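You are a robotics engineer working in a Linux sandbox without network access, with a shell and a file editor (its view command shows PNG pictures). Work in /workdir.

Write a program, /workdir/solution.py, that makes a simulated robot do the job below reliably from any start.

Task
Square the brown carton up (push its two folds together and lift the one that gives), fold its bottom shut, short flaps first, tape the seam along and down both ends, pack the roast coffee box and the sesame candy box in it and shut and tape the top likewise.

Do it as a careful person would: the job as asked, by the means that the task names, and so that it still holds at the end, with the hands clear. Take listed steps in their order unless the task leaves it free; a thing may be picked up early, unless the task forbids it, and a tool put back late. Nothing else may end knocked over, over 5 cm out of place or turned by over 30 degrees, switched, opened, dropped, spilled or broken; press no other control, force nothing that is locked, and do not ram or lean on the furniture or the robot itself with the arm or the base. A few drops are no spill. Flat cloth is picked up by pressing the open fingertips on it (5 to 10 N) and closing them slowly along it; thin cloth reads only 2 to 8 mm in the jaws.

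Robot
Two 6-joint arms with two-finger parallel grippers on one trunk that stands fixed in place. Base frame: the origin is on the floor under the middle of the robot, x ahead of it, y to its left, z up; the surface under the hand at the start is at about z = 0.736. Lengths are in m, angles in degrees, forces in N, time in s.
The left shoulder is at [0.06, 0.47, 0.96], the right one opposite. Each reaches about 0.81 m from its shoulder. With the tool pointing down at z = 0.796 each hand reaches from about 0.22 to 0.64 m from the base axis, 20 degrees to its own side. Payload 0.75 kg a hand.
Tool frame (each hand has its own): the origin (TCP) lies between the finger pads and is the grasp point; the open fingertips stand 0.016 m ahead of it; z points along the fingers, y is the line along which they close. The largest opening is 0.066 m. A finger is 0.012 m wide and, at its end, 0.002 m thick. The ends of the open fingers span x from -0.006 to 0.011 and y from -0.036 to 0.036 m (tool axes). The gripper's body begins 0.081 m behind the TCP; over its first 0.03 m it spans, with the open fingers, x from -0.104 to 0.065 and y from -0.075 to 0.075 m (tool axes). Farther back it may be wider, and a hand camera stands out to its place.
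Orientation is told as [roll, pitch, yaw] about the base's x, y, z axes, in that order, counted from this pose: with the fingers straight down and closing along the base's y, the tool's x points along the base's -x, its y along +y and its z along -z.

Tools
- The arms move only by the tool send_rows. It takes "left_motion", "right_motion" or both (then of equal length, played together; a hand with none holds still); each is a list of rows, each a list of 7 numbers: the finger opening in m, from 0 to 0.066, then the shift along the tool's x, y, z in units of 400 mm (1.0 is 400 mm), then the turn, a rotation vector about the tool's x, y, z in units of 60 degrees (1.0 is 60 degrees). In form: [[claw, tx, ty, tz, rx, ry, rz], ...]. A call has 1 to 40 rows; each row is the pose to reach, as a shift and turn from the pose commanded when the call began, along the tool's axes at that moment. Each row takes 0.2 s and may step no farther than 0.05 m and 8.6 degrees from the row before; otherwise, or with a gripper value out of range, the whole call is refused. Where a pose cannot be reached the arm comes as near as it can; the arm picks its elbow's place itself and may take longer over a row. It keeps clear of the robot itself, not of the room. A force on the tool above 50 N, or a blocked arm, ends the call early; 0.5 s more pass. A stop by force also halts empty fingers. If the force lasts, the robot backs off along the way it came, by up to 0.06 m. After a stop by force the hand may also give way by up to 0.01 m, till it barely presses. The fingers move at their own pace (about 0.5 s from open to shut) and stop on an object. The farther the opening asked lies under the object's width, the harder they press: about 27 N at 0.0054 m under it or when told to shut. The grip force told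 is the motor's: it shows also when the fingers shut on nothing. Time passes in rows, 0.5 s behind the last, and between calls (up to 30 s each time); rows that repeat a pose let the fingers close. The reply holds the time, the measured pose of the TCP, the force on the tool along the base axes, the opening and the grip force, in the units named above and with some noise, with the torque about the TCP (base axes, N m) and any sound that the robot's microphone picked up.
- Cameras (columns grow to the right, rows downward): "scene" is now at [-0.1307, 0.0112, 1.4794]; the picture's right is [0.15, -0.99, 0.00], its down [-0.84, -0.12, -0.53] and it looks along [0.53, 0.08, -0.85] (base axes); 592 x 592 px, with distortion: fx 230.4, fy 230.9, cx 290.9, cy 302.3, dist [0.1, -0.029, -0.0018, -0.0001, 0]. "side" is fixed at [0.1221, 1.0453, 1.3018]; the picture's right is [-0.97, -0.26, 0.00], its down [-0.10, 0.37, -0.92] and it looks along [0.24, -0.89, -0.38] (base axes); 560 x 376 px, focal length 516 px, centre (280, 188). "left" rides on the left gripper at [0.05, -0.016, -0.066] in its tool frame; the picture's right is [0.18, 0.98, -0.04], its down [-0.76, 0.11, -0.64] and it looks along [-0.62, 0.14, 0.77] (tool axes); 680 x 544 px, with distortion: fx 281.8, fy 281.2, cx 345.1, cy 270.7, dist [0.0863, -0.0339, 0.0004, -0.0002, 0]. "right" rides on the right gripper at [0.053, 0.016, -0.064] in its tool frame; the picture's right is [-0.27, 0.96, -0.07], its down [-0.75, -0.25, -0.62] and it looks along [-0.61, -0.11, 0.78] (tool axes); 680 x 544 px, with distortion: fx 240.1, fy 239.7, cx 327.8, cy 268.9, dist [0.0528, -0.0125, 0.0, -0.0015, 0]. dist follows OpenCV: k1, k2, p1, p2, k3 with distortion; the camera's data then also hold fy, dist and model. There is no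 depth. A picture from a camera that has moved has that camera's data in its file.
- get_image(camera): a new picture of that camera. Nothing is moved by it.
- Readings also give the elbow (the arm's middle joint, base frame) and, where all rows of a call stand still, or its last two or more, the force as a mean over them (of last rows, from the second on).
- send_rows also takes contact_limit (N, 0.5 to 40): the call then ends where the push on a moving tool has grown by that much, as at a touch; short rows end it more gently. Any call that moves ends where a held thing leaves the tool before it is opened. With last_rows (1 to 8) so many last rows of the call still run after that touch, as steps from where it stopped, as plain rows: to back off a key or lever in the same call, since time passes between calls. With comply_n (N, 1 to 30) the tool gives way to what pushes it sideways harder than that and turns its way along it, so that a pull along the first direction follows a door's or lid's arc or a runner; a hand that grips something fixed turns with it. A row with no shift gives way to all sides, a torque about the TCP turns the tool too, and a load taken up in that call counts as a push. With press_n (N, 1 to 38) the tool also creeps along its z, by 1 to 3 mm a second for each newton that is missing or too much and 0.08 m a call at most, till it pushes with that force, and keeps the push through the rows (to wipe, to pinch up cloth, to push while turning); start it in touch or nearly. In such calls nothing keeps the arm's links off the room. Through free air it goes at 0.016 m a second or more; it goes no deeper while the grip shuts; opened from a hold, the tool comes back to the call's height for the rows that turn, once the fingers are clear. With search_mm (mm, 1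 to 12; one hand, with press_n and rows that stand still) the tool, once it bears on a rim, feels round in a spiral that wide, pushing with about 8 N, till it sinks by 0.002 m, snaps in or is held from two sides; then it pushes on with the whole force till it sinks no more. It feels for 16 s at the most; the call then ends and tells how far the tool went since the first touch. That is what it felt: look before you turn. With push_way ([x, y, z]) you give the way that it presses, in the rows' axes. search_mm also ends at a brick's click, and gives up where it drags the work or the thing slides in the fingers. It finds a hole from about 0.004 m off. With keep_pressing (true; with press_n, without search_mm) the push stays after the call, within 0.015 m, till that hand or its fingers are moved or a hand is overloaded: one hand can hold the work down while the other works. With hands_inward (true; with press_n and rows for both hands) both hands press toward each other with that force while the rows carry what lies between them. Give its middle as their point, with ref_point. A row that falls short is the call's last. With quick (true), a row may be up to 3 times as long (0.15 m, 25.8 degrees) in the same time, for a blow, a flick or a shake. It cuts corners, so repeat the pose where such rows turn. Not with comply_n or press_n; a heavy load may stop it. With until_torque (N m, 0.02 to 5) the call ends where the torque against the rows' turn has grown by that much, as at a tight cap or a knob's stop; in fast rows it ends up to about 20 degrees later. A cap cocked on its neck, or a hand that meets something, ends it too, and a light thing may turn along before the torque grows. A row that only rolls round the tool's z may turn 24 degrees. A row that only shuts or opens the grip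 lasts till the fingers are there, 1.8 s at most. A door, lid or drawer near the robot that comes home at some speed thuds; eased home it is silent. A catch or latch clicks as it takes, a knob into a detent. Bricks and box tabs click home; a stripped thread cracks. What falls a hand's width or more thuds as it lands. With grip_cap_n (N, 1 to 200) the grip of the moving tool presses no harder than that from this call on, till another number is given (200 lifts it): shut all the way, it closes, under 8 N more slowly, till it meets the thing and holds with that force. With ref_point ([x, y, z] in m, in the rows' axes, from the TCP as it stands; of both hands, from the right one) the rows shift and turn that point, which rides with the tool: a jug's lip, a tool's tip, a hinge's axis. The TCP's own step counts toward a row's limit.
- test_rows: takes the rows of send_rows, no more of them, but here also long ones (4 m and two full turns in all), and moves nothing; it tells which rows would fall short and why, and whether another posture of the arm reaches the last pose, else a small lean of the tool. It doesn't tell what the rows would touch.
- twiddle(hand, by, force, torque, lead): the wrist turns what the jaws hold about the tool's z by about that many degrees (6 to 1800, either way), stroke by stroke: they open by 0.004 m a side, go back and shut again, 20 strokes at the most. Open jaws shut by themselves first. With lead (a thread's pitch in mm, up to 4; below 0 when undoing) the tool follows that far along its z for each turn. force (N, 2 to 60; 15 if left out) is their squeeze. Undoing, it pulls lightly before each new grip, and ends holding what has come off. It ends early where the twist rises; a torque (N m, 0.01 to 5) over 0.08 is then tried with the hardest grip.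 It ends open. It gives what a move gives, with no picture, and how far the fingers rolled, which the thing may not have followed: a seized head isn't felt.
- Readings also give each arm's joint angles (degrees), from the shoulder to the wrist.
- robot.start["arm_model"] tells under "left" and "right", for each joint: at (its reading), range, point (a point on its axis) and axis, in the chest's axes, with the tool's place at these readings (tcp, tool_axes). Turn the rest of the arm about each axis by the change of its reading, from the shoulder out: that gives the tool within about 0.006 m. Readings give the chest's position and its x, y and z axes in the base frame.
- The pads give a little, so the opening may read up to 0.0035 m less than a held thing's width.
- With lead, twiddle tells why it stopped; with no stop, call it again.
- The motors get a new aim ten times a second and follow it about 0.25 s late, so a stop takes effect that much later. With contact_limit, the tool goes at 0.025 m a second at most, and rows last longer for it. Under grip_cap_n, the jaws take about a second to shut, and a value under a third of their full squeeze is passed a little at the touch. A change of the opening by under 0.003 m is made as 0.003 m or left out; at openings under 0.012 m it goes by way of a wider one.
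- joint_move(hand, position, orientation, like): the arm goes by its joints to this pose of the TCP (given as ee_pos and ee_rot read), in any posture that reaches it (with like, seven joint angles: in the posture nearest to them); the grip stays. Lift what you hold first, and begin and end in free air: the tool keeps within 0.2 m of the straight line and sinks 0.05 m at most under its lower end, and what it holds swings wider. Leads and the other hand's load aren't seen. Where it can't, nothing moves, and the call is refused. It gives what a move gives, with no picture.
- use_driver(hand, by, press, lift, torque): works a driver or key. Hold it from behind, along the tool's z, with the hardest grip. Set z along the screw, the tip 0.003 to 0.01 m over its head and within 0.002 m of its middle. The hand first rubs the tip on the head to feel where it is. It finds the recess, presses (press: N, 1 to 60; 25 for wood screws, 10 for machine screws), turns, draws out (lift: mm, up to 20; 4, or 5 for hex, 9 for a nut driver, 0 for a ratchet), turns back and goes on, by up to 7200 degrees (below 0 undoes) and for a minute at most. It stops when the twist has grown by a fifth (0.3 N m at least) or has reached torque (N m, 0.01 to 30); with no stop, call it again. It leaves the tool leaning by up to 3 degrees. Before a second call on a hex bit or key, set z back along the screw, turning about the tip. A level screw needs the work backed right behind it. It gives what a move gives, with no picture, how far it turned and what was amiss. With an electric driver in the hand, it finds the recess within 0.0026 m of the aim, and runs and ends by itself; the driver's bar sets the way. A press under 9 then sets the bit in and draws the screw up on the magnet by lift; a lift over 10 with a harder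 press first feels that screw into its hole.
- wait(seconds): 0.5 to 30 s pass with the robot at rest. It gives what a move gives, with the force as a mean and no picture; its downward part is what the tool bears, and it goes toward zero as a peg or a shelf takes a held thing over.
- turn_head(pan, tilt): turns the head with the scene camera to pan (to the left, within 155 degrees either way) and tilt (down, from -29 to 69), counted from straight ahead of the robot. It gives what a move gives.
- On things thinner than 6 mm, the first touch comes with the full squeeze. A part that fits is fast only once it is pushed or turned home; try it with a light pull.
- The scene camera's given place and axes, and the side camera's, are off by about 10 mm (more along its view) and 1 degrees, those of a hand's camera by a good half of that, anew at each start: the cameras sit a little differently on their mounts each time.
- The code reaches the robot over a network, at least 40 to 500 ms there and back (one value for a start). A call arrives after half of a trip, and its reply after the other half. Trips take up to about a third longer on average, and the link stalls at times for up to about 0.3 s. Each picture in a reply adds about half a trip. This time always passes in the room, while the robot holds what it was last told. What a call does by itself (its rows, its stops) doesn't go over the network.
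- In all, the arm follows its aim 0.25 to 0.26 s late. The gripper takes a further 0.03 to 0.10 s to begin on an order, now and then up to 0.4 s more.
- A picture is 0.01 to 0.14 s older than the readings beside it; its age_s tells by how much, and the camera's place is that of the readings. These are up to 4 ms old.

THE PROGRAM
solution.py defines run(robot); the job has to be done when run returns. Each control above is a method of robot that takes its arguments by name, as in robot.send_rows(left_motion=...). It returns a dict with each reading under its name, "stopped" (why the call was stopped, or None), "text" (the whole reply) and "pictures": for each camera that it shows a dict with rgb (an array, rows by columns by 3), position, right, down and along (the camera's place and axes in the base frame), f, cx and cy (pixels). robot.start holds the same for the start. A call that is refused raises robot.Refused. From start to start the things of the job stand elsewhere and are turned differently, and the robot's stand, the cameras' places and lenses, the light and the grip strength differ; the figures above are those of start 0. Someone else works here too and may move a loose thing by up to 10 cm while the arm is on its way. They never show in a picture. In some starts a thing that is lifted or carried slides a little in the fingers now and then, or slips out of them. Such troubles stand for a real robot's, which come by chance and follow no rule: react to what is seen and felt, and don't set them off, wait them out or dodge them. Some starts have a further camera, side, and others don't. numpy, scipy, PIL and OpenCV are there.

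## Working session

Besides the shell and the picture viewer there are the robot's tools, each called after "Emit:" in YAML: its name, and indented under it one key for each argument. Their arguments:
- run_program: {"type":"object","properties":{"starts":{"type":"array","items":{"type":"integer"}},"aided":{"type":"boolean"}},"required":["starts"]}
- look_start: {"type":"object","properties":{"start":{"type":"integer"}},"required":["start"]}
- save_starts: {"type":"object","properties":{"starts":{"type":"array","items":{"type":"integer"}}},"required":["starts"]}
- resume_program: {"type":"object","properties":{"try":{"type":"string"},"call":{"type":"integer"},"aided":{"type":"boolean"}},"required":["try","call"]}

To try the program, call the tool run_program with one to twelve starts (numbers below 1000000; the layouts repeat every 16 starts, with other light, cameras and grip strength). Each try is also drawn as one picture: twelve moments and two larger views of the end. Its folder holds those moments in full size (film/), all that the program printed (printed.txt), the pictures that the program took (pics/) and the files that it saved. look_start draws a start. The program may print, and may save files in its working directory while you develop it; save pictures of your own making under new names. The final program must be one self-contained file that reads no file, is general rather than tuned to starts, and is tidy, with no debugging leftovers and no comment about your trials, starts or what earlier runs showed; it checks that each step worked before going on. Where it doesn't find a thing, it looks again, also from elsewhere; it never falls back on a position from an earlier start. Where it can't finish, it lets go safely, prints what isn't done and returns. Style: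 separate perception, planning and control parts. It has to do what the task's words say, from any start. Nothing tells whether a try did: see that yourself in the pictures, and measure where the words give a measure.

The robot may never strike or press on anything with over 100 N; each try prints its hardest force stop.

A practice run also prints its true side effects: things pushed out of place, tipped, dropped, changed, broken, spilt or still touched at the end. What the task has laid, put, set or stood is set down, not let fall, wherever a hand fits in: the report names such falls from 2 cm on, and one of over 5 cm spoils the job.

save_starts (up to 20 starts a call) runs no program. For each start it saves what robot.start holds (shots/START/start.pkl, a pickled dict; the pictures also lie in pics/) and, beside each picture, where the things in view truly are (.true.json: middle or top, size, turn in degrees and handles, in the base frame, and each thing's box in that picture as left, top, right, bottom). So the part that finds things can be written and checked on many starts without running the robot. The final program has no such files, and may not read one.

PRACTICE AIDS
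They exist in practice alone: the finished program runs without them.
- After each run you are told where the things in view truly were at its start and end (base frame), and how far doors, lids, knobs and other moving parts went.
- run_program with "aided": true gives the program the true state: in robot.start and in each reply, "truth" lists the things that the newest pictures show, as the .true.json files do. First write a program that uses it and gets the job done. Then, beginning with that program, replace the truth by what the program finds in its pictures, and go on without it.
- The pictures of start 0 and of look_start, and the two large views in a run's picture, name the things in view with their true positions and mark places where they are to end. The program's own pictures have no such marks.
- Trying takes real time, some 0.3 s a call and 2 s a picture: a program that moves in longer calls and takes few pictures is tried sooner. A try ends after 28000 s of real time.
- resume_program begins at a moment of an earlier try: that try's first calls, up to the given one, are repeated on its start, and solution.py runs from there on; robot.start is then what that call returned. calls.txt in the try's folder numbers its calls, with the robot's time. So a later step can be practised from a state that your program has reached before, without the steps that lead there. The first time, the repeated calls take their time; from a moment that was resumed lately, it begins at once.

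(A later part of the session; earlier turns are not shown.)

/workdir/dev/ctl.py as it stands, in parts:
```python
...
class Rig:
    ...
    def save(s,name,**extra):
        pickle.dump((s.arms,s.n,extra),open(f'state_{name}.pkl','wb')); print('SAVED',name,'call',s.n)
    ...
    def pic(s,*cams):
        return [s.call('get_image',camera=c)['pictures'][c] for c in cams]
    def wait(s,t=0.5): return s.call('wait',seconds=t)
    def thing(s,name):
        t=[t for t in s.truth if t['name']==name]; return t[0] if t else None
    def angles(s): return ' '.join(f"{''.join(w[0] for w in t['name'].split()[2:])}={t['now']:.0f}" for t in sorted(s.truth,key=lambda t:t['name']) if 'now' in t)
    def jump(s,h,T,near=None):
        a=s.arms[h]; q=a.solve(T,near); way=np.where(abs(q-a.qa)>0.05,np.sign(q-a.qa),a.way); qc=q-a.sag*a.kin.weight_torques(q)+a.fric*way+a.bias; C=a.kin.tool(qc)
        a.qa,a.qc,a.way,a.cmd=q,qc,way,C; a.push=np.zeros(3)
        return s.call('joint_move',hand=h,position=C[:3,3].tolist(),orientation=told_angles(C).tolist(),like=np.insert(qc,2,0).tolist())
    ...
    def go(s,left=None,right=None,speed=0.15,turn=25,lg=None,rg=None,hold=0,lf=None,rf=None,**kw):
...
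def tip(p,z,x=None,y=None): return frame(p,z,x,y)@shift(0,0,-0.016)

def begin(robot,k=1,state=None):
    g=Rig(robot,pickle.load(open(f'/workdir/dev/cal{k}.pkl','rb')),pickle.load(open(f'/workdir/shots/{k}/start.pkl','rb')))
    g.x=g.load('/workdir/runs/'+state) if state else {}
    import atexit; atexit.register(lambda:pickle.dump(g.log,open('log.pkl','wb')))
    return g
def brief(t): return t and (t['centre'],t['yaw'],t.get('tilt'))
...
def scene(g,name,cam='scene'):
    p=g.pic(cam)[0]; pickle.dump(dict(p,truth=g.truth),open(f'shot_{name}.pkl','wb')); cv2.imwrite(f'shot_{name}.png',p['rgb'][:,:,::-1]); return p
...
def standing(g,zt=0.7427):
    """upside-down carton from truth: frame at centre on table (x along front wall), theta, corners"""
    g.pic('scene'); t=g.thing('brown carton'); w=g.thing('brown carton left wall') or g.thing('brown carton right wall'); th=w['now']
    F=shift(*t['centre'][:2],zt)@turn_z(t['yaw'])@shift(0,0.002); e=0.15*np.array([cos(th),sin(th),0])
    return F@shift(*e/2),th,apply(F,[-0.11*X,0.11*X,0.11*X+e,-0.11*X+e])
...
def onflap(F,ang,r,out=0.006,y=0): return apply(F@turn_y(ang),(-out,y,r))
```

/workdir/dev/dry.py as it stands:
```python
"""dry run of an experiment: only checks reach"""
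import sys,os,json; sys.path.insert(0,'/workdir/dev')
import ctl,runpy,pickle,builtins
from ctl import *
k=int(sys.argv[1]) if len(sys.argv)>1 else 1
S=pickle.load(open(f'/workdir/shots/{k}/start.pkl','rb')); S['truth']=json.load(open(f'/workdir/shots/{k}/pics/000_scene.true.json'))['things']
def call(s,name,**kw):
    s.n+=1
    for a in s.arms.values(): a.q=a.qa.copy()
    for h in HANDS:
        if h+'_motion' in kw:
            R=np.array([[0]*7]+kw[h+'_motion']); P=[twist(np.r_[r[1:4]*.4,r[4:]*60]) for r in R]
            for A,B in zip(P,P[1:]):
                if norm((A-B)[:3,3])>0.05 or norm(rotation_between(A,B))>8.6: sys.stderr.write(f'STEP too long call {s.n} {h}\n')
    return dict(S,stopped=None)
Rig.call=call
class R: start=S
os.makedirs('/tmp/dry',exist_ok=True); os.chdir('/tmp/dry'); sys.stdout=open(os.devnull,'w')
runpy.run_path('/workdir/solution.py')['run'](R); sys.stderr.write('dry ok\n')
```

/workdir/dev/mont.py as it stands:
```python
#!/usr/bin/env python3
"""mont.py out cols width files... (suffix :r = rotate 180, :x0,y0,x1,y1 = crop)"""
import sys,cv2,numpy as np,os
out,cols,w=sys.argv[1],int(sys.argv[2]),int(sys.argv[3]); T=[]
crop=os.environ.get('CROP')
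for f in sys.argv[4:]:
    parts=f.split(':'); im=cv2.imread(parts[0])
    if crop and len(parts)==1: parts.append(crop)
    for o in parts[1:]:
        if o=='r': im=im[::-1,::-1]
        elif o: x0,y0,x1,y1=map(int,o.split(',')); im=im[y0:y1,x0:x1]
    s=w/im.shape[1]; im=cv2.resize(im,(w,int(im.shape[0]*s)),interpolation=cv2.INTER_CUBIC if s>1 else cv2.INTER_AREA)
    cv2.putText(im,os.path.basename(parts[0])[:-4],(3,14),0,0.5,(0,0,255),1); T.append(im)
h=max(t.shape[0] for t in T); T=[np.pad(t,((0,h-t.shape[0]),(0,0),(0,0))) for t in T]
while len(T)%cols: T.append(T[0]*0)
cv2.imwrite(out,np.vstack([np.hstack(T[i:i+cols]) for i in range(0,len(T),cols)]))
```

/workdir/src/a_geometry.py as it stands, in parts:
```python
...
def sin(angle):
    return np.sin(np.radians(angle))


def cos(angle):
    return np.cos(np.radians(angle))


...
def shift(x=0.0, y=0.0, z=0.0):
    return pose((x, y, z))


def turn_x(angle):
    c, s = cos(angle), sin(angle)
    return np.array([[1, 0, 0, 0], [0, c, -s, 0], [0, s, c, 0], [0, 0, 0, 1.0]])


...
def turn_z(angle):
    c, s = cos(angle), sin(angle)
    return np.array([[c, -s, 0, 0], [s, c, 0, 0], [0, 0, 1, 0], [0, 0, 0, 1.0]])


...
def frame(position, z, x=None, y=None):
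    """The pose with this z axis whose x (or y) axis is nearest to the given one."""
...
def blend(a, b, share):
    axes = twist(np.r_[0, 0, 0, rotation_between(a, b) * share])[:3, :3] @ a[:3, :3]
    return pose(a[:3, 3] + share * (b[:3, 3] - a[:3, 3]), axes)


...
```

Emit:
resume_program:
  try: "runs/023_start1"
  call: 85
  aided: true

```text
start 1: the program ran to its end; ended at 228 s after 25 calls; force stops 0; side effects: none; picture: runs/024_start1/film.png
truly, at the start (base frame, m): brown carton middle [0.355, -0.009, 0.745], turned -109.0 degrees; roast coffee box middle [0.574, 0.076, 0.774], turned 138.0 degrees; brown carton inside top [0.313, 0.005, 0.821], turned -109.0 degrees; sesame candy box middle [0.395, 0.201, 0.764], turned 95.0 degrees; brown carton back wall middle [0.307, -0.152, 0.754], turned to 178.0 degrees (shut 90.0, open 0.0); brown carton back top flap middle [0.392, -0.18, 0.754], turned to 0.0 degrees (shut 90.0, open 0.0); brown carton back bottom flap middle [0.223, -0.123, 0.754], turned to 0.0 degrees (shut 90.0, open 0.0); brown carton front top flap middle [0.439, -0.038, 0.745], turned to 0.0 degrees (shut 90.0, open 0.0); brown carton left wall middle [0.366, 0.024, 0.751], turned to 2.0 degrees (shut 90.0, open 0.0); brown carton front bottom flap middle [0.271, 0.019, 0.745], turned to 0.0 degrees (shut 90.0, open 0.0); brown carton left top flap middle [0.447, -0.003, 0.751], turned to 0.0 degrees (shut 90.0, open 0.0); brown carton left bottom flap middle [0.286, 0.051, 0.751], turned to 0.0 degrees (shut 90.0, open 0.0); red tape gun middle [0.488, -0.407, 0.772], turned 14.0 degrees
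truly, at the end (base frame, m): brown carton middle [0.288, 0.009, 0.869], turned -93.0 degrees; roast coffee box middle [0.499, 0.419, 0.774], turned 138.0 degrees; brown carton inside top [0.365, 0.005, 0.914], turned -93.0 degrees; sesame candy box middle [0.356, 0.47, 0.764], turned 95.0 degrees; brown carton left bottom flap middle [0.367, 0.079, 0.932], turned to 65.4 degrees (shut 90.0, open 0.0); brown carton right bottom flap middle [0.362, -0.075, 0.932], turned to 66.0 degrees (shut 90.0, open 0.0); brown carton left wall middle [0.37, 0.114, 0.869], turned to 87.4 degrees (shut 90.0, open 0.0); brown carton right wall middle [0.359, -0.11, 0.869], turned to 87.4 degrees (shut 90.0, open 0.0); brown carton back bottom flap middle [0.442, -0.005, 0.958], turned to -1.0 degrees (shut 90.0, open 0.0); brown carton front bottom flap middle [0.287, 0.009, 0.958], turned to -1.0 degrees (shut 90.0, open 0.0); brown carton back wall middle [0.441, -0.005, 0.869], turned to 92.6 degrees (shut 90.0, open 0.0); brown carton left top flap middle [0.37, 0.114, 0.784], turned to 0.0 degrees (shut 90.0, open 0.0); brown carton right top flap middle [0.359, -0.11, 0.784], turned to -0.0 degrees (shut 90.0, open 0.0); brown carton front top flap middle [0.289, 0.009, 0.781], turned to 1.5 degrees (shut 90.0, open 0.0); red tape gun middle [0.488, -0.407, 0.772], turned 14.0 degrees
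truly, parts that move: brown carton back wall turns from 90 (shut) to 0 (open) degrees: 178 at the start, 53.9 to 178 on the way, 92.6 at the end; brown carton back top flap turns from 90 (shut) to 0 (open) degrees: 0 at the start, 0 to 0.8 on the way, 0.1 at the end; brown carton back bottom flap turns from 90 (shut) to 0 (open) degrees: 0 at the start, -1 to 0 on the way, -1 at the end; brown carton front top flap turns from 90 (shut) to 0 (open) degrees: 0 at the start, 0 to 1.8 on the way, 1.5 at the end; brown carton left wall turns from 90 (shut) to 0 (open) degrees: 2 at the start, 2 to 126.1 on the way, 87.4 at the end; brown carton front bottom flap turns from 90 (shut) to 0 (open) degrees: 0 at the start, -1 to 0.3 on the way, -1 at the end; brown carton left top flap turns from 90 (shut) to 0 (open) degrees: 0 at the start, 0 to 0 on the way, 0 at the end; brown carton left bottom flap turns from 90 (shut) to 0 (open) degrees: 0 at the start, -1.1 to 109.4 on the way, 65.4 at the end
at 88 bbf=0 btf=0 bw=90 fbf=0 ftf=1 lbf=-1 ltf=0 lw=90 rbf=1 rtf=-0 rw=90 ([0.294, 0.008, 0.869], -95.0, 90) [-6.  1. -0.] [ 5.  2. -1.]
40 90 bbf=0 btf=0 bw=92 fbf=0 ftf=1 lbf=31 ltf=0 lw=88 rbf=31 rtf=-0 rw=88 ([0.295, 0.01, 0.869], -94.0, 90) [-4. 10.  1.] [-5. -9.  1.]
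free 92 bbf=0 btf=0 bw=93 fbf=0 ftf=1 lbf=12 ltf=0 lw=87 rbf=12 rtf=-0 rw=87 ([0.291, 0.01, 0.869], -93.0, 90) [ 6. -4. -0.] [ 5.  4. -1.]
90 94 bbf=-1 btf=1 bw=93 fbf=-1 ftf=1 lbf=82 ltf=0 lw=87 rbf=82 rtf=-0 rw=87 ([0.291, 0.01, 0.869], -93.0, 90) [-4.  6.  3.] [-3. -7.  3.]
free90 96 bbf=-1 btf=0 bw=93 fbf=-1 ftf=2 lbf=41 ltf=0 lw=87 rbf=40 rtf=-0 rw=87 ([0.288, 0.01, 0.869], -93.0, 90) [ 6. -4. -1.] [ 4.  4. -0.]
waited 98 bbf=-1 btf=0 bw=93 fbf=-1 ftf=2 lbf=41 ltf=0 lw=87 rbf=40 rtf=-0 rw=87 ([0.288, 0.01, 0.869], -93.0, 90) [ 6. -5. -1.] [ 5.  4. -0.]
120 100 bbf=-1 btf=0 bw=93 fbf=-1 ftf=2 lbf=107 ltf=0 lw=87 rbf=107 rtf=-0 rw=87 ([0.288, 0.009, 0.869], -93.0, 90) [0. 0. 6.] [ 1. -0.  5.]
free120 102 bbf=-1 btf=0 bw=93 fbf=-1 ftf=2 lbf=54 ltf=0 lw=87 rbf=54 rtf=-0 rw=87 ([0.288, 0.01, 0.869], -93.0, 90) [ 6. -5.  0.] [5. 4. 0.]
120held 105 bbf=-1 btf=0 bw=93 fbf=-1 ftf=2 lbf=109 ltf=0 lw=87 rbf=110 rtf=-0 rw=87 ([0.289, 0.009, 0.869], -93.0, 90) [-1.  0.  4.] [-0. -2.  4.]
freeheld 107 bbf=-1 btf=0 bw=93 fbf=-1 ftf=2 lbf=65 ltf=0 lw=87 rbf=66 rtf=-0 rw=87 ([0.288, 0.009, 0.869], -93.0, 90) [ 5. -5. -1.] [ 5.  5. -0.]
waited2 109 bbf=-1 btf=0 bw=93 fbf=-1 ftf=2 lbf=65 ltf=0 lw=87 rbf=66 rtf=-0 rw=87 ([0.288, 0.009, 0.869], -93.0, 90) [ 4. -5. -1.] [6. 3. 0.]
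SAVED shorts call 110
```

```bash
cd /workdir
cat > solution.py <<'EOF'
import sys; sys.path.insert(0,'/workdir/dev')
from ctl import *
def run(robot):
    g=begin(robot,1,'024_start1/state_shorts.pkl'); zt=0.7427
    def st(tag): g.pic('scene'); print(tag,g.n,g.angles(),g.L.force.round(0),g.R.force.round(0))
    S=shift(0.3645,0.002,zt)@turn_z(-93); F={-1:S@shift(-0.11,0,0.1735),1:S@shift(0.11,0,0.1735)@turn_z(180)}
    P=lambda s,a,r,t:tip(onflap(F[s],a,r,0.004),F[s][:3,0]*sin(t)-Z*cos(t),x=-S[:3,1])
    def both(W,**k): g.go(*[[P(s,*w) for w in W] for s in(-1,1)],**k)
    both([(10,0.07,40)])
    for top,n in((120,1),(120,2),(120,3),(140,0),(160,0)):
        r=0.04 if top<130 else 0.03
        both([(a,r,max(20,55-a/3)) for a in range(40,top+1,20)],speed=0.04)
        for i in range(n): g.wait(30)
        st(f'{top} held {n}')
        both([(a,r,max(20,55-a/3)) for a in range(top,39,-20)],speed=0.04); st('free')
    both([(-20,0.12,40)]); g.save('shorts',S=S)
EOF
python3 dev/dry.py 2>&1 | tail -1
```

```text
dry ok
```

Emit:
resume_program:
  try: "runs/024_start1"
  call: 110
  aided: true

```text
start 1: the program ran to its end; ended at 443 s after 28 calls; force stops 0; side effects: none; picture: runs/025_start1/film.png
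truly, at the start (base frame, m): brown carton middle [0.355, -0.009, 0.745], turned -109.0 degrees; roast coffee box middle [0.574, 0.076, 0.774], turned 138.0 degrees; brown carton inside top [0.313, 0.005, 0.821], turned -109.0 degrees; sesame candy box middle [0.395, 0.201, 0.764], turned 95.0 degrees; brown carton back wall middle [0.307, -0.152, 0.754], turned to 178.0 degrees (shut 90.0, open 0.0); brown carton back top flap middle [0.392, -0.18, 0.754], turned to 0.0 degrees (shut 90.0, open 0.0); brown carton back bottom flap middle [0.223, -0.123, 0.754], turned to 0.0 degrees (shut 90.0, open 0.0); brown carton front top flap middle [0.439, -0.038, 0.745], turned to 0.0 degrees (shut 90.0, open 0.0); brown carton left wall middle [0.366, 0.024, 0.751], turned to 2.0 degrees (shut 90.0, open 0.0); brown carton front bottom flap middle [0.271, 0.019, 0.745], turned to 0.0 degrees (shut 90.0, open 0.0); brown carton left top flap middle [0.447, -0.003, 0.751], turned to 0.0 degrees (shut 90.0, open 0.0); brown carton left bottom flap middle [0.286, 0.051, 0.751], turned to 0.0 degrees (shut 90.0, open 0.0); red tape gun middle [0.488, -0.407, 0.772], turned 14.0 degrees
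truly, at the end (base frame, m): brown carton middle [0.286, 0.009, 0.869], turned -92.0 degrees; roast coffee box middle [0.499, 0.419, 0.774], turned 138.0 degrees; brown carton inside top [0.363, 0.006, 0.914], turned -92.0 degrees; sesame candy box middle [0.356, 0.47, 0.764], turned 95.0 degrees; brown carton right bottom flap middle [0.361, -0.073, 0.927], turned to 74.0 degrees (shut 90.0, open 0.0); brown carton left bottom flap middle [0.364, 0.077, 0.926], turned to 74.7 degrees (shut 90.0, open 0.0); brown carton right wall middle [0.358, -0.11, 0.869], turned to 87.3 degrees (shut 90.0, open 0.0); brown carton left wall middle [0.367, 0.114, 0.869], turned to 87.3 degrees (shut 90.0, open 0.0); brown carton back bottom flap middle [0.44, -0.005, 0.958], turned to -0.9 degrees (shut 90.0, open 0.0); brown carton front bottom flap middle [0.285, 0.009, 0.958], turned to -0.9 degrees (shut 90.0, open 0.0); brown carton back wall middle [0.439, -0.004, 0.869], turned to 92.7 degrees (shut 90.0, open 0.0); brown carton right top flap middle [0.358, -0.11, 0.784], turned to -0.0 degrees (shut 90.0, open 0.0); brown carton left top flap middle [0.367, 0.114, 0.784], turned to 0.0 degrees (shut 90.0, open 0.0); brown carton back top flap middle [0.439, -0.004, 0.781], turned to 0.5 degrees (shut 90.0, open 0.0); brown carton front top flap middle [0.287, 0.009, 0.781], turned to 1.1 degrees (shut 90.0, open 0.0); red tape gun middle [0.488, -0.407, 0.772], turned 14.0 degrees
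truly, parts that move: brown carton back wall turns from 90 (shut) to 0 (open) degrees: 178 at the start, 90.5 to 178 on the way, 92.7 at the end; brown carton back top flap turns from 90 (shut) to 0 (open) degrees: 0 at the start, -0.3 to 0.8 on the way, 0.5 at the end; brown carton back bottom flap turns from 90 (shut) to 0 (open) degrees: 0 at the start, -1 to 0 on the way, -0.9 at the end; brown carton front top flap turns from 90 (shut) to 0 (open) degrees: 0 at the start, 0 to 1.9 on the way, 1.1 at the end; brown carton left wall turns from 90 (shut) to 0 (open) degrees: 2 at the start, 2 to 89.5 on the way, 87.3 at the end; brown carton front bottom flap turns from 90 (shut) to 0 (open) degrees: 0 at the start, -1 to 0.3 on the way, -0.9 at the end; brown carton left top flap turns from 90 (shut) to 0 (open) degrees: 0 at the start, 0 to 0 on the way, 0 at the end; brown carton left bottom flap turns from 90 (shut) to 0 (open) degrees: 0 at the start, -1.1 to 133.3 on the way, 74.7 at the end
120 held 1 114 bbf=-1 btf=0 bw=93 fbf=-1 ftf=2 lbf=114 ltf=0 lw=87 rbf=110 rtf=-0 rw=87 [0. 1. 4.] [-0. -1.  4.]
free 116 bbf=-1 btf=0 bw=93 fbf=-1 ftf=2 lbf=68 ltf=0 lw=87 rbf=66 rtf=-0 rw=87 [ 6. -4. -0.] [4. 4. 1.]
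120 held 2 120 bbf=-1 btf=0 bw=93 fbf=-1 ftf=1 lbf=111 ltf=0 lw=87 rbf=110 rtf=-0 rw=87 [ 0. -0.  4.] [2. 1. 6.]
free 122 bbf=-1 btf=0 bw=93 fbf=-1 ftf=2 lbf=68 ltf=0 lw=87 rbf=66 rtf=-0 rw=87 [ 5. -5. -1.] [4. 4. 0.]
120 held 3 127 bbf=-1 btf=-0 bw=93 fbf=-1 ftf=2 lbf=113 ltf=0 lw=87 rbf=115 rtf=-0 rw=87 [ 1. -2.  5.] [-0. -2.  4.]
free 129 bbf=-1 btf=0 bw=93 fbf=-1 ftf=1 lbf=68 ltf=0 lw=87 rbf=69 rtf=-0 rw=87 [ 5. -5. -1.] [ 5.  4. -1.]
140 held 0 131 bbf=-1 btf=0 bw=93 fbf=-1 ftf=1 lbf=122 ltf=0 lw=87 rbf=120 rtf=-0 rw=87 [ 2. -3.  6.] [1. 4. 5.]
free 133 bbf=-1 btf=0 bw=93 fbf=-1 ftf=1 lbf=70 ltf=0 lw=87 rbf=70 rtf=-0 rw=87 [ 5. -4. -0.] [ 4.  4. -0.]
160 held 0 135 bbf=-1 btf=-0 bw=93 fbf=-1 ftf=2 lbf=133 ltf=0 lw=87 rbf=131 rtf=-0 rw=87 [  4. -10.   2.] [4. 8. 2.]
free 137 bbf=-1 btf=0 bw=93 fbf=-1 ftf=1 lbf=75 ltf=0 lw=87 rbf=74 rtf=-0 rw=87 [ 5. -4.  0.] [ 5.  4. -0.]
SAVED shorts call 138
```

```bash
cd /workdir
cat > solution.py <<'EOF'
import sys; sys.path.insert(0,'/workdir/dev')
from ctl import *
def lean(S,p,a,b,x): return S@tip(p,(-np.tan(np.radians(a)),-np.tan(np.radians(b)),-1),x=x)@shift(-0.0025)
def run(robot):
    g=begin(robot,1,'023_start1/state_square.pkl'); zt=0.7427
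    def st(tag): scene(g,tag); print(tag,g.n,g.angles(),brief(g.thing('brown carton')),g.L.force.round(0),g.R.force.round(0))
    def cage(s,yaw,e=0):
        d=turn_z(yaw-34.3)[:3,0]; w=turn_z(-90+(yaw-34.3+90)*0.5)[:3,0]
        return tip(np.array([0.371,0.001,zt+0.135])+s*d*(0.1387+e)-s*w*0.014,-s*w-0.5*Z,x=Z)
    g.go(shift(0,0.03,0)@g.L.aim,shift(0,-0.03,0)@g.R.aim,lg=0.03,rg=0.03)
    g.jump('left',shift(0,0.03,0.02)@cage(-1,-95,0.02)); g.jump('right',shift(0,-0.03,0.02)@cage(1,-95,0.02))
    Y_=[(-95,0.02),(-95,-0.004),(-75,-0.004),(-55,-0.004),(-40,-0.004),(-25,-0.004),(-25,0.03)]
    g.go([cage(-1,*y) for y in Y_],[cage(1,*y) for y in Y_],speed=0.06); st('rotated')
    S,th,P=standing(g)
    if th<10: S=shift(0.371,0,zt)@turn_z(-25)
    S=S@shift(0,0,0.1775)
    g.go(shift(0,0.04,0.14)@g.L.aim,shift(-0.02,-0.04,0.14)@g.R.aim,lg=0.066,rg=0)
    def Ls(a,r,v=0.005): return lean(S,(-0.11+r*sin(a)-0.005*cos(a),v,-0.004+r*cos(a)+0.004*sin(a)),0,30-a/10,Y)@shift(0,0.034*SG)
    SG=np.sign((lean(np.eye(4),(0,0,0),0,0,Y))[0,1])
    def Rs(a,r,v=-0.02): return lean(S,(0.11-r*sin(a)+0.006*cos(a),v,-0.004+r*cos(a)+0.004*sin(a)),20+a/15,-45+a/4.5,-Y)
    g.jump('left',shift(0,0,0.04)@Ls(-15,0.06)); g.jump('right',shift(0,0,0.04)@Rs(-15,0.05))
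    A=(-15,10,35,60,80,95)
    g.go([Ls(a,0.065) for a in A],[Rs(a*1.1,0.05) for a in A],speed=0.05); st('shorts')
    g.go(lean(S,(0,0.005,-0.006),0,22,Y),speed=0.03); st('centred')
    g.go(right=[Rs(95,0.045),shift(0,0,0.03)@Rs(85,0.02),lean(S,(0.15,-0.04,0.09),25,-40,-Y),lean(S,(0.1,-0.12,0.09),10,-55,-Y)],speed=0.08); st('taken')
    def Rl(b,r=0.05): return lean(S,(0.015,-0.075+r*sin(b)-0.005*cos(b),r*cos(b)+0.008*sin(b)),0,-62,-Y)
    g.go(right=[Rl(-25),Rl(0),Rl(25),Rl(50)],speed=0.06); st('long50')
    g.go(lean(S,(0,0.01,0.03),0,22,Y),lg=0.04,speed=0.05);  g.go(lean(S,(-0.02,0.04,0.1),10,22,Y),[Rl(70),Rl(88)],speed=0.08); st('leftout')
    def Ll(b,r=0.042): return lean(S,(-0.06,0.075-r*sin(b)+0.004*cos(b)-0.033,r*cos(b)+0.007*sin(b)),-35,0,-X)
    g.go(shift(0,0,0.06)@Ll(-20),lg=0.066,turn=35)
    g.go([Ll(b) for b in(-20,0,25,50,70,90)],speed=0.05); g.go(lf=-5*Z); st('both')
    g.go(right=shift(0,-0.1,0.05)@g.R.aim); st('held'); scene(g,'side','side')
    g.save('held',S=S)
EOF
python3 dev/dry.py 2>&1 | tail -1
```

```text
dry ok
```

Emit:
resume_program:
  try: "runs/023_start1"
  call: 85
  aided: true

```text
start 1: the program crashed; ended at 185 s after 17 calls; force stops 0; side effects: gift carton left is still touched; gift carton front bottom is still touched; picture: runs/026_start1/film.png
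truly, at the start (base frame, m): brown carton middle [0.355, -0.009, 0.745], turned -109.0 degrees; roast coffee box middle [0.574, 0.076, 0.774], turned 138.0 degrees; brown carton inside top [0.313, 0.005, 0.821], turned -109.0 degrees; sesame candy box middle [0.395, 0.201, 0.764], turned 95.0 degrees; brown carton back wall middle [0.307, -0.152, 0.754], turned to 178.0 degrees (shut 90.0, open 0.0); brown carton back top flap middle [0.392, -0.18, 0.754], turned to 0.0 degrees (shut 90.0, open 0.0); brown carton back bottom flap middle [0.223, -0.123, 0.754], turned to 0.0 degrees (shut 90.0, open 0.0); brown carton front top flap middle [0.439, -0.038, 0.745], turned to 0.0 degrees (shut 90.0, open 0.0); brown carton left wall middle [0.366, 0.024, 0.751], turned to 2.0 degrees (shut 90.0, open 0.0); brown carton front bottom flap middle [0.271, 0.019, 0.745], turned to 0.0 degrees (shut 90.0, open 0.0); brown carton left top flap middle [0.447, -0.003, 0.751], turned to 0.0 degrees (shut 90.0, open 0.0); brown carton left bottom flap middle [0.286, 0.051, 0.751], turned to 0.0 degrees (shut 90.0, open 0.0); red tape gun middle [0.488, -0.407, 0.772], turned 14.0 degrees
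truly, at the end (base frame, m): brown carton middle [0.412, -0.071, 0.869], turned -45.0 degrees; roast coffee box middle [0.499, 0.419, 0.774], turned 138.0 degrees; brown carton inside top [0.467, -0.017, 0.914], turned -45.0 degrees; sesame candy box middle [0.356, 0.47, 0.764], turned 95.0 degrees; brown carton left bottom flap middle [0.411, 0.031, 0.947], turned to 36.4 degrees (shut 90.0, open 0.0); brown carton left wall middle [0.4, 0.05, 0.869], turned to 77.1 degrees (shut 90.0, open 0.0); brown carton front bottom flap middle [0.403, -0.08, 0.956], turned to -19.5 degrees (shut 90.0, open 0.0); brown carton left top flap middle [0.4, 0.05, 0.784], turned to 0.0 degrees (shut 90.0, open 0.0); brown carton back bottom flap middle [0.543, 0.011, 0.958], turned to -1.3 degrees (shut 90.0, open 0.0); brown carton back wall middle [0.543, 0.011, 0.869], turned to 102.9 degrees (shut 90.0, open 0.0); brown carton front top flap middle [0.409, -0.074, 0.78], turned to -6.9 degrees (shut 90.0, open 0.0); brown carton right bottom flap middle [0.554, -0.107, 0.954], turned to 5.2 degrees (shut 90.0, open 0.0); brown carton right wall middle [0.556, -0.11, 0.869], turned to 77.1 degrees (shut 90.0, open 0.0); brown carton back top flap middle [0.542, 0.01, 0.781], turned to 1.6 degrees (shut 90.0, open 0.0); brown carton right top flap middle [0.556, -0.11, 0.784], turned to -1.1 degrees (shut 90.0, open 0.0); carton leaflet middle [0.757, -0.111, 0.876], turned -88.0 degrees
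truly, parts that move: brown carton back wall turns from 90 (shut) to 0 (open) degrees: 178 at the start, 90.5 to 178 on the way, 102.9 at the end; brown carton back top flap turns from 90 (shut) to 0 (open) degrees: 0 at the start, -2.4 to 6.6 on the way, 1.6 at the end; brown carton back bottom flap turns from 90 (shut) to 0 (open) degrees: 0 at the start, -1.4 to 0 on the way, -1.3 at the end; brown carton front top flap turns from 90 (shut) to 0 (open) degrees: 0 at the start, -21.8 to 0.9 on the way, -6.9 at the end; brown carton left wall turns from 90 (shut) to 0 (open) degrees: 2 at the start, 2 to 89.5 on the way, 77.1 at the end; brown carton front bottom flap turns from 90 (shut) to 0 (open) degrees: 0 at the start, -53.5 to 0.3 on the way, -19.5 at the end; brown carton left top flap turns from 90 (shut) to 0 (open) degrees: 0 at the start, 0 to 0 on the way, 0 at the end; brown carton left bottom flap turns from 90 (shut) to 0 (open) degrees: 0 at the start, -1.1 to 66 on the way, 36.4 at the end
rotated 90 bbf=0 btf=0 bw=103 fbf=0 ftf=1 lbf=-1 ltf=0 lw=77 rbf=1 rtf=-0 rw=77 ([0.297, -0.017, 0.869], -64.0, 90) [ 3. -3. -4.] [-6. -2.  1.]
shorts 96 bbf=-1 btf=6 bw=126 fbf=-54 ftf=-15 lbf=54 ltf=0 lw=54 rbf=5 rtf=-1 rw=54 ([0.346, 0.015, 0.867], -57.0, 89) [-1. 12. 35.] [ -2. -15.   8.]
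centred 98 bbf=-1 btf=7 bw=124 fbf=-53 ftf=-22 lbf=55 ltf=0 lw=56 rbf=5 rtf=-1 rw=56 ([0.355, 0.011, 0.865], -59.0, 88) [-14.  28.  25.] [ -1. -16.   6.]
taken 100 bbf=-1 btf=-2 bw=106 fbf=-31 ftf=-6 lbf=66 ltf=0 lw=74 rbf=5 rtf=-1 rw=74 ([0.345, -0.053, 0.869], -58.0, 90) [ 0.  3. 14.] [2. 4. 1.]
long50 102 bbf=-1 btf=2 bw=103 fbf=-20 ftf=-7 lbf=36 ltf=0 lw=77 rbf=5 rtf=-1 rw=77 ([0.412, -0.071, 0.869], -45.0, 90) [1. 0. 3.] [-2. -5.  1.]
Traceback (most recent call last):
  File "solution.py", line 28, in run
    g.go(lean(S,(0,0.01,0.03),0,22,Y),lg=0.04,speed=0.05);  g.go(lean(S,(-0.02,0.04,0.1),10,22,Y),[Rl(70),Rl(88)],speed=0.08); st('leftout')
    ~~~~^^^^^^^^^^^^^^^^^^^^^^^^^^^^^^^^^^^^^^^^^^^^^^^^^
  File "/workdir/dev/ctl.py", line 86, in go
    return s.play({h:p+[p[-1]]*hold for h,p in P.items()},**kw)
           ~~~~~~^^^^^^^^^^^^^^^^^^^^^^^^^^^^^^^^^^^^^^^^^^^^^^
  File "/workdir/dev/ctl.py", line 55, in play
    q2=a.solve(T,q); way=np.clip(way+(q2-q)/0.15,-1,1); q=q2
  File "/workdir/dev/ctl.py", line 23, in solve
    if q is None: raise Failure(f'{s.name} cannot reach {T[:3,3]} z={T[:3,2]}')
                  ^^^^^^^^^^^^^^^^^^^^^^^^^^^^^^^^^^^^^^^^^^^^^^^^^^^^^^^^^^^^^
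a_geometry.Failure: left cannot reach [0.383 0.007 0.957] z=[-0.337 -0.164 -0.927]
```

```bash
cd /workdir && CROP=200,150,420,340 python3 dev/mont.py view/a.png 4 330 runs/026_start1/shot_{rotated,shorts,centred,taken,long50,leftout,both,held}.png
```

```text
[ WARN:0@0.058] global loadsave.cpp:275 findDecoder imread_('runs/026_start1/shot_leftout.png'): can't open/read file: check file path/integrity
Traceback (most recent call last):
  File "/workdir/dev/mont.py", line 11, in <module>
    elif o: x0,y0,x1,y1=map(int,o.split(',')); im=im[y0:y1,x0:x1]
                                                  ~~^^^^^^^^^^^^^
TypeError: 'NoneType' object is not subscriptable
```

View /workdir/view/a.png

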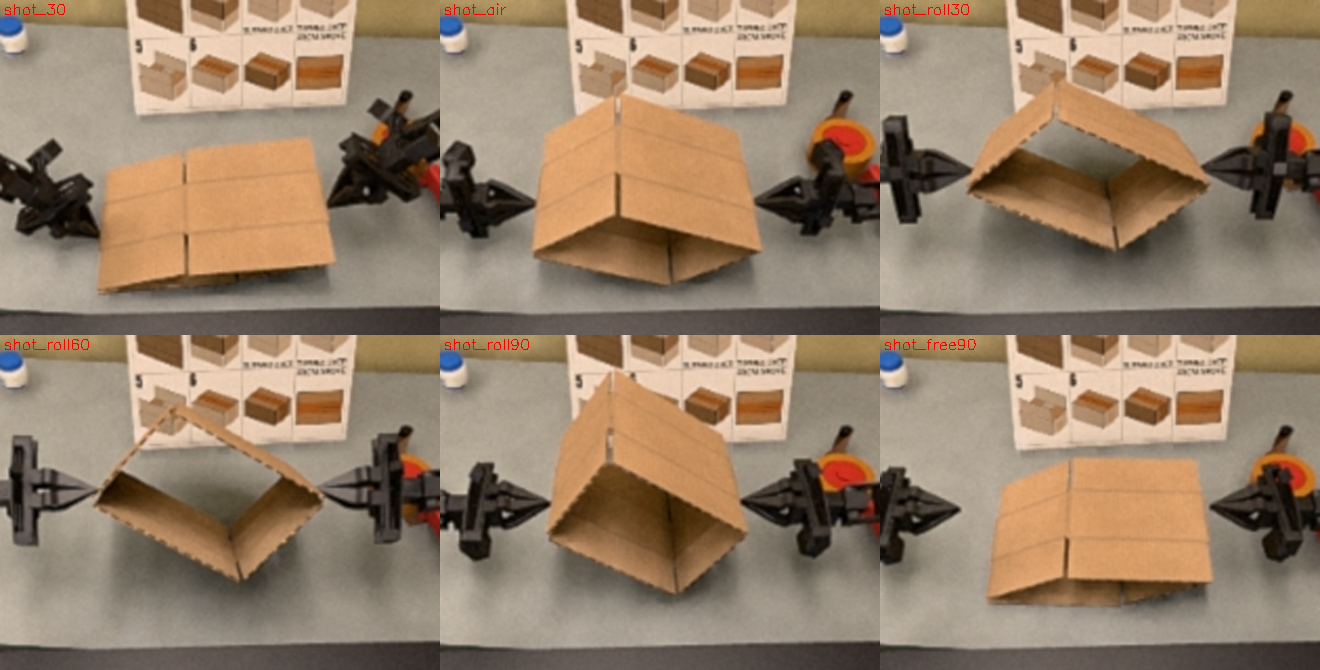

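```bash
cd /workdir
cat > dev/steps.py <<'EOF'
from ctl import *
zt=0.7427
def st(g,tag): scene(g,tag); print(tag,g.n,g.angles(),brief(g.thing('brown carton')),g.L.force.round(0),g.R.force.round(0))
def lean(S,p,a,b,x): return S@tip(p,(-np.tan(np.radians(a)),-np.tan(np.radians(b)),-1),x=x)@shift(-0.0025)
def pinch(S,th,s,p,y=0.01): return S@shift(s*0.11)@turn_z(th-90)@frame((s*0.002,y,0.087),(0,-sin(p),-cos(p)),x=-Y)
def lying(C,th): return C@shift(0.075*cos(th),0,0.004+0.075*sin(th))@turn_x(90)
def open_up(g,C):
    u=C[:3,0]
    def K(s,x,z,t): return C@tip((x,0,z),(-s*sin(t),0,-cos(t)),x=-Y)@shift(-0.0025)
    def A(th,d=0,t=38): return K(1,0.11+0.15*cos(th)+0.0016+d,0.004+0.15*sin(th)-0.0012+0.0025*sin(th),t)
    g.jump('left',K(-1,-0.13,0.06,38)); g.jump('right',K(1,0.28,0.06,38))
    g.go(K(-1,-0.125,0.003,38),A(2,0.012),speed=0.06,lg=0,rg=0)
    g.go(K(-1,-0.1116,0.003,38),A(2),speed=0.03)
    g.go(lf=5*u,rf=-5*u); g.go(right=shift(0,0,0.02)@A(2),speed=0.03)
    for F in(11,14,17,20,24):
        g.go(lf=F*u,rf=-F*u)
        if g.thing('brown carton back wall')['now']<176: break
    g.go(K(-1,-0.1116,0.004,44),[A(t) for t in(20,30,40)],speed=0.04,lf=6*u,rf=-6*u)
    g.go(right=[A(th,0,45) for th in(50,60,70,80,88)],speed=0.06,lf=1*u,rf=-1*u); g.go(rf=-6*Z)
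    g.go([K(-1,-0.14,0.01,44),K(-1,-0.2,0.15,60)],speed=0.12,lf=0*u,lg=0.045); st(g,'pressed')
    T=pinch(lying(C,88),88,-1,28)
    g.jump('left',shift(0,0.1,0.03)@T@shift(0,0,-0.08)); g.go([T@shift(0,0,-0.08),T],speed=0.1); g.go(lg=0,hold=2)
    g.go([pinch(lying(C,t),t,-1,28) for t in(80,72)],[A(t,0,45) for t in(80,72)],rf=0*Z,speed=0.05)
    g.go(right=shift(0,-0.08,0.04)@g.R.aim); st(g,'roff'); T=pinch(lying(C,72),72,1,28)
    g.jump('right',shift(0,-0.1,0.03)@T@shift(0,0,-0.08)); g.go(right=[T@shift(0,0,-0.08),T],speed=0.1,rg=0.045); g.go(rg=0,hold=2); st(g,'pinched')
def stand_up(g,C,x=0.37,yaw=-25):
    def both(W,p=(28,28),**k): g.go([pinch(S,th,-1,p[0]) for S,th in W],[pinch(S,th,1,p[1]) for S,th in W],**k)
    A=lying(C,72); B=shift(0.355,0,zt+0.127)@turn_z(-80)
    both([(shift(0,0,z)@blend(A,B,f),72) for f,z in((0.05,0.03),(0.3,0.055),(0.6,0.05),(0.85,0.035),(1,0.015))],speed=0.1); both([(B,72)],speed=0.04); st(g,'down')
    g.go(rg=0.014,hold=2); both([(B,72)],(28,-25)); g.go(rg=0,hold=2); p=(28,-25); up=shift(0,0,0.006)
    E=shift(x,0,zt+0.127); st(g,'pivot')
    both([(up@B,72),(up@E@turn_z(-75),100),(up@E@turn_z(-72),126)],p); g.wait(15); st(g,'over')
    both([(up@E@turn_z(-50),105),(up@E@turn_z(yaw),90),(E@turn_z(yaw),90)],p,speed=0.08); st(g,'yawed'); g.save('yawed')
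    g.go(lg=0.04,rg=0.04,hold=3); st(g,'free')
    return E@turn_z(yaw)
def fold(g,S):
    """S at long hinge height"""
    def Ls(a,r,v=0.005): return lean(S,(-0.112+0.034+r*sin(a)-0.003*cos(a),v,-0.004+r*cos(a)+0.004*sin(a)),0,28-a/15,-Y)
    def Rs(a,r,v=-0.02): return lean(S,(0.112-r*sin(a)+0.004*cos(a),v,-0.004+r*cos(a)+0.004*sin(a)),15+a/10,-45+a/4.5,-Y)
    g.go(right=shift(0,0,0.06)@g.R.aim,lg=0.066); g.go(right=shift(0,0,0.04)@Rs(-15,0.05),rg=0)
    A=(-15,10,35,60,80,100)
    g.go([Ls(a,0.065) for a in A],[Rs(a*1.1,0.05) for a in A],speed=0.05); st(g,'shorts')
    g.go(lean(S,(0,0.005,-0.016),0,22,-Y),speed=0.03); st(g,'centred')
    g.go(right=[Rs(95,0.045),shift(0,0,0.03)@Rs(85,0.02),lean(S,(0.14,-0.04,0.09),15,-45,-Y),lean(S,(0.1,-0.12,0.09),10,-55,-Y)],speed=0.08); st(g,'taken')
    def Rl(b,r=0.05): return lean(S,(0.015,-0.077+r*sin(b)-0.005*cos(b),r*cos(b)+0.007*sin(b)),0,-62,-Y)
    g.go(right=[Rl(-25),Rl(0),Rl(25),Rl(50)],speed=0.06); st(g,'long50')
    g.go(lean(S,(0,0.01,0.03),0,22,-Y),lg=0.04,speed=0.05);  g.go(lean(S,(-0.04,0.04,0.1),-10,22,-Y),[Rl(70),Rl(88)],speed=0.08); st(g,'leftout')
    def Ll(b,r=0.044): return lean(S,(-0.06,0.077-r*sin(b)+0.002*cos(b)-0.033,r*cos(b)+0.005*sin(b)),-35,0,-X)
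    g.go(shift(0,0,0.06)@Ll(-20),lg=0.066,turn=35)
    g.go([Ll(b) for b in(-20,0,25,50,70,90)],speed=0.05); g.go(lf=-5*Z); st(g,'both')
    g.go(right=shift(0,-0.1,0.05)@g.R.aim); st(g,'held')
EOF
cat > solution.py <<'EOF'
import sys; sys.path.insert(0,'/workdir/dev')
from steps import *
def run(robot):
    g=begin(robot,1,'011_start1/state_flat.pkl'); C=g.x['G']; G=shift(0.415,-0.075,zt)@turn_z(-90)
    def press(C,s,z): return C@tip((s*0.12,0,z),(-s*0.35,0,-1),x=s*X)
    g.go([press(c,-1,z) for c,z in((C,0.009),(G,0.009),(G,0.05))],[press(c,1,z) for c,z in((C,0.013),(G,0.013),(G,0.05))],speed=0.06)
    g.pic('scene'); t=g.thing('brown carton'); C=shift(*t['centre'][:2],zt)@turn_z(t['yaw'])
    if t['yaw']<-100: C=G@shift(-0.075)
    open_up(g,C); g.save('pinched',C=C); E=stand_up(g,C)
    S,th,P=standing(g)
    S=S@shift(0,0,0.1775) if th>10 else E@shift(0,0,0.0505)
    if abs(th-90)>10 and th>10: return
    g.save('free',S=S)
    fold(g,S); g.save('held',S=S)
EOF
python3 dev/dry.py 2>&1 | grep -v '\^' | tail -12 | cut -c1-200
```

```text
    runpy.run_path('/workdir/solution.py')['run'](R); sys.stderr.write('dry ok\n')
  File "/workdir/solution.py", line 9, in run
    open_up(g,C); g.save('pinched',C=C); E=stand_up(g,C)
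  File "/workdir/dev/steps.py", line 25, in open_up
    g.jump('right',shift(0,-0.1,0.03)@T@shift(0,0,-0.08)); g.go(right=[T@shift(0,0,-0.08),T],speed=0.1,rg=0.045); g.go(rg=0,hold=2); st(g,'pinched')
  File "/workdir/dev/ctl.py", line 86, in go
    return s.play({h:p+[p[-1]]*hold for h,p in P.items()},**kw)
  File "/workdir/dev/ctl.py", line 55, in play
    q2=a.solve(T,q); way=np.clip(way+(q2-q)/0.15,-1,1); q=q2
  File "/workdir/dev/ctl.py", line 23, in solve
    if q is None: raise Failure(f'{s.name} cannot reach {T[:3,3]} z={T[:3,2]}')
a_geometry.Failure: right cannot reach [ 0.257 -0.233  0.888] z=[ 0.883  0.145 -0.446]
```

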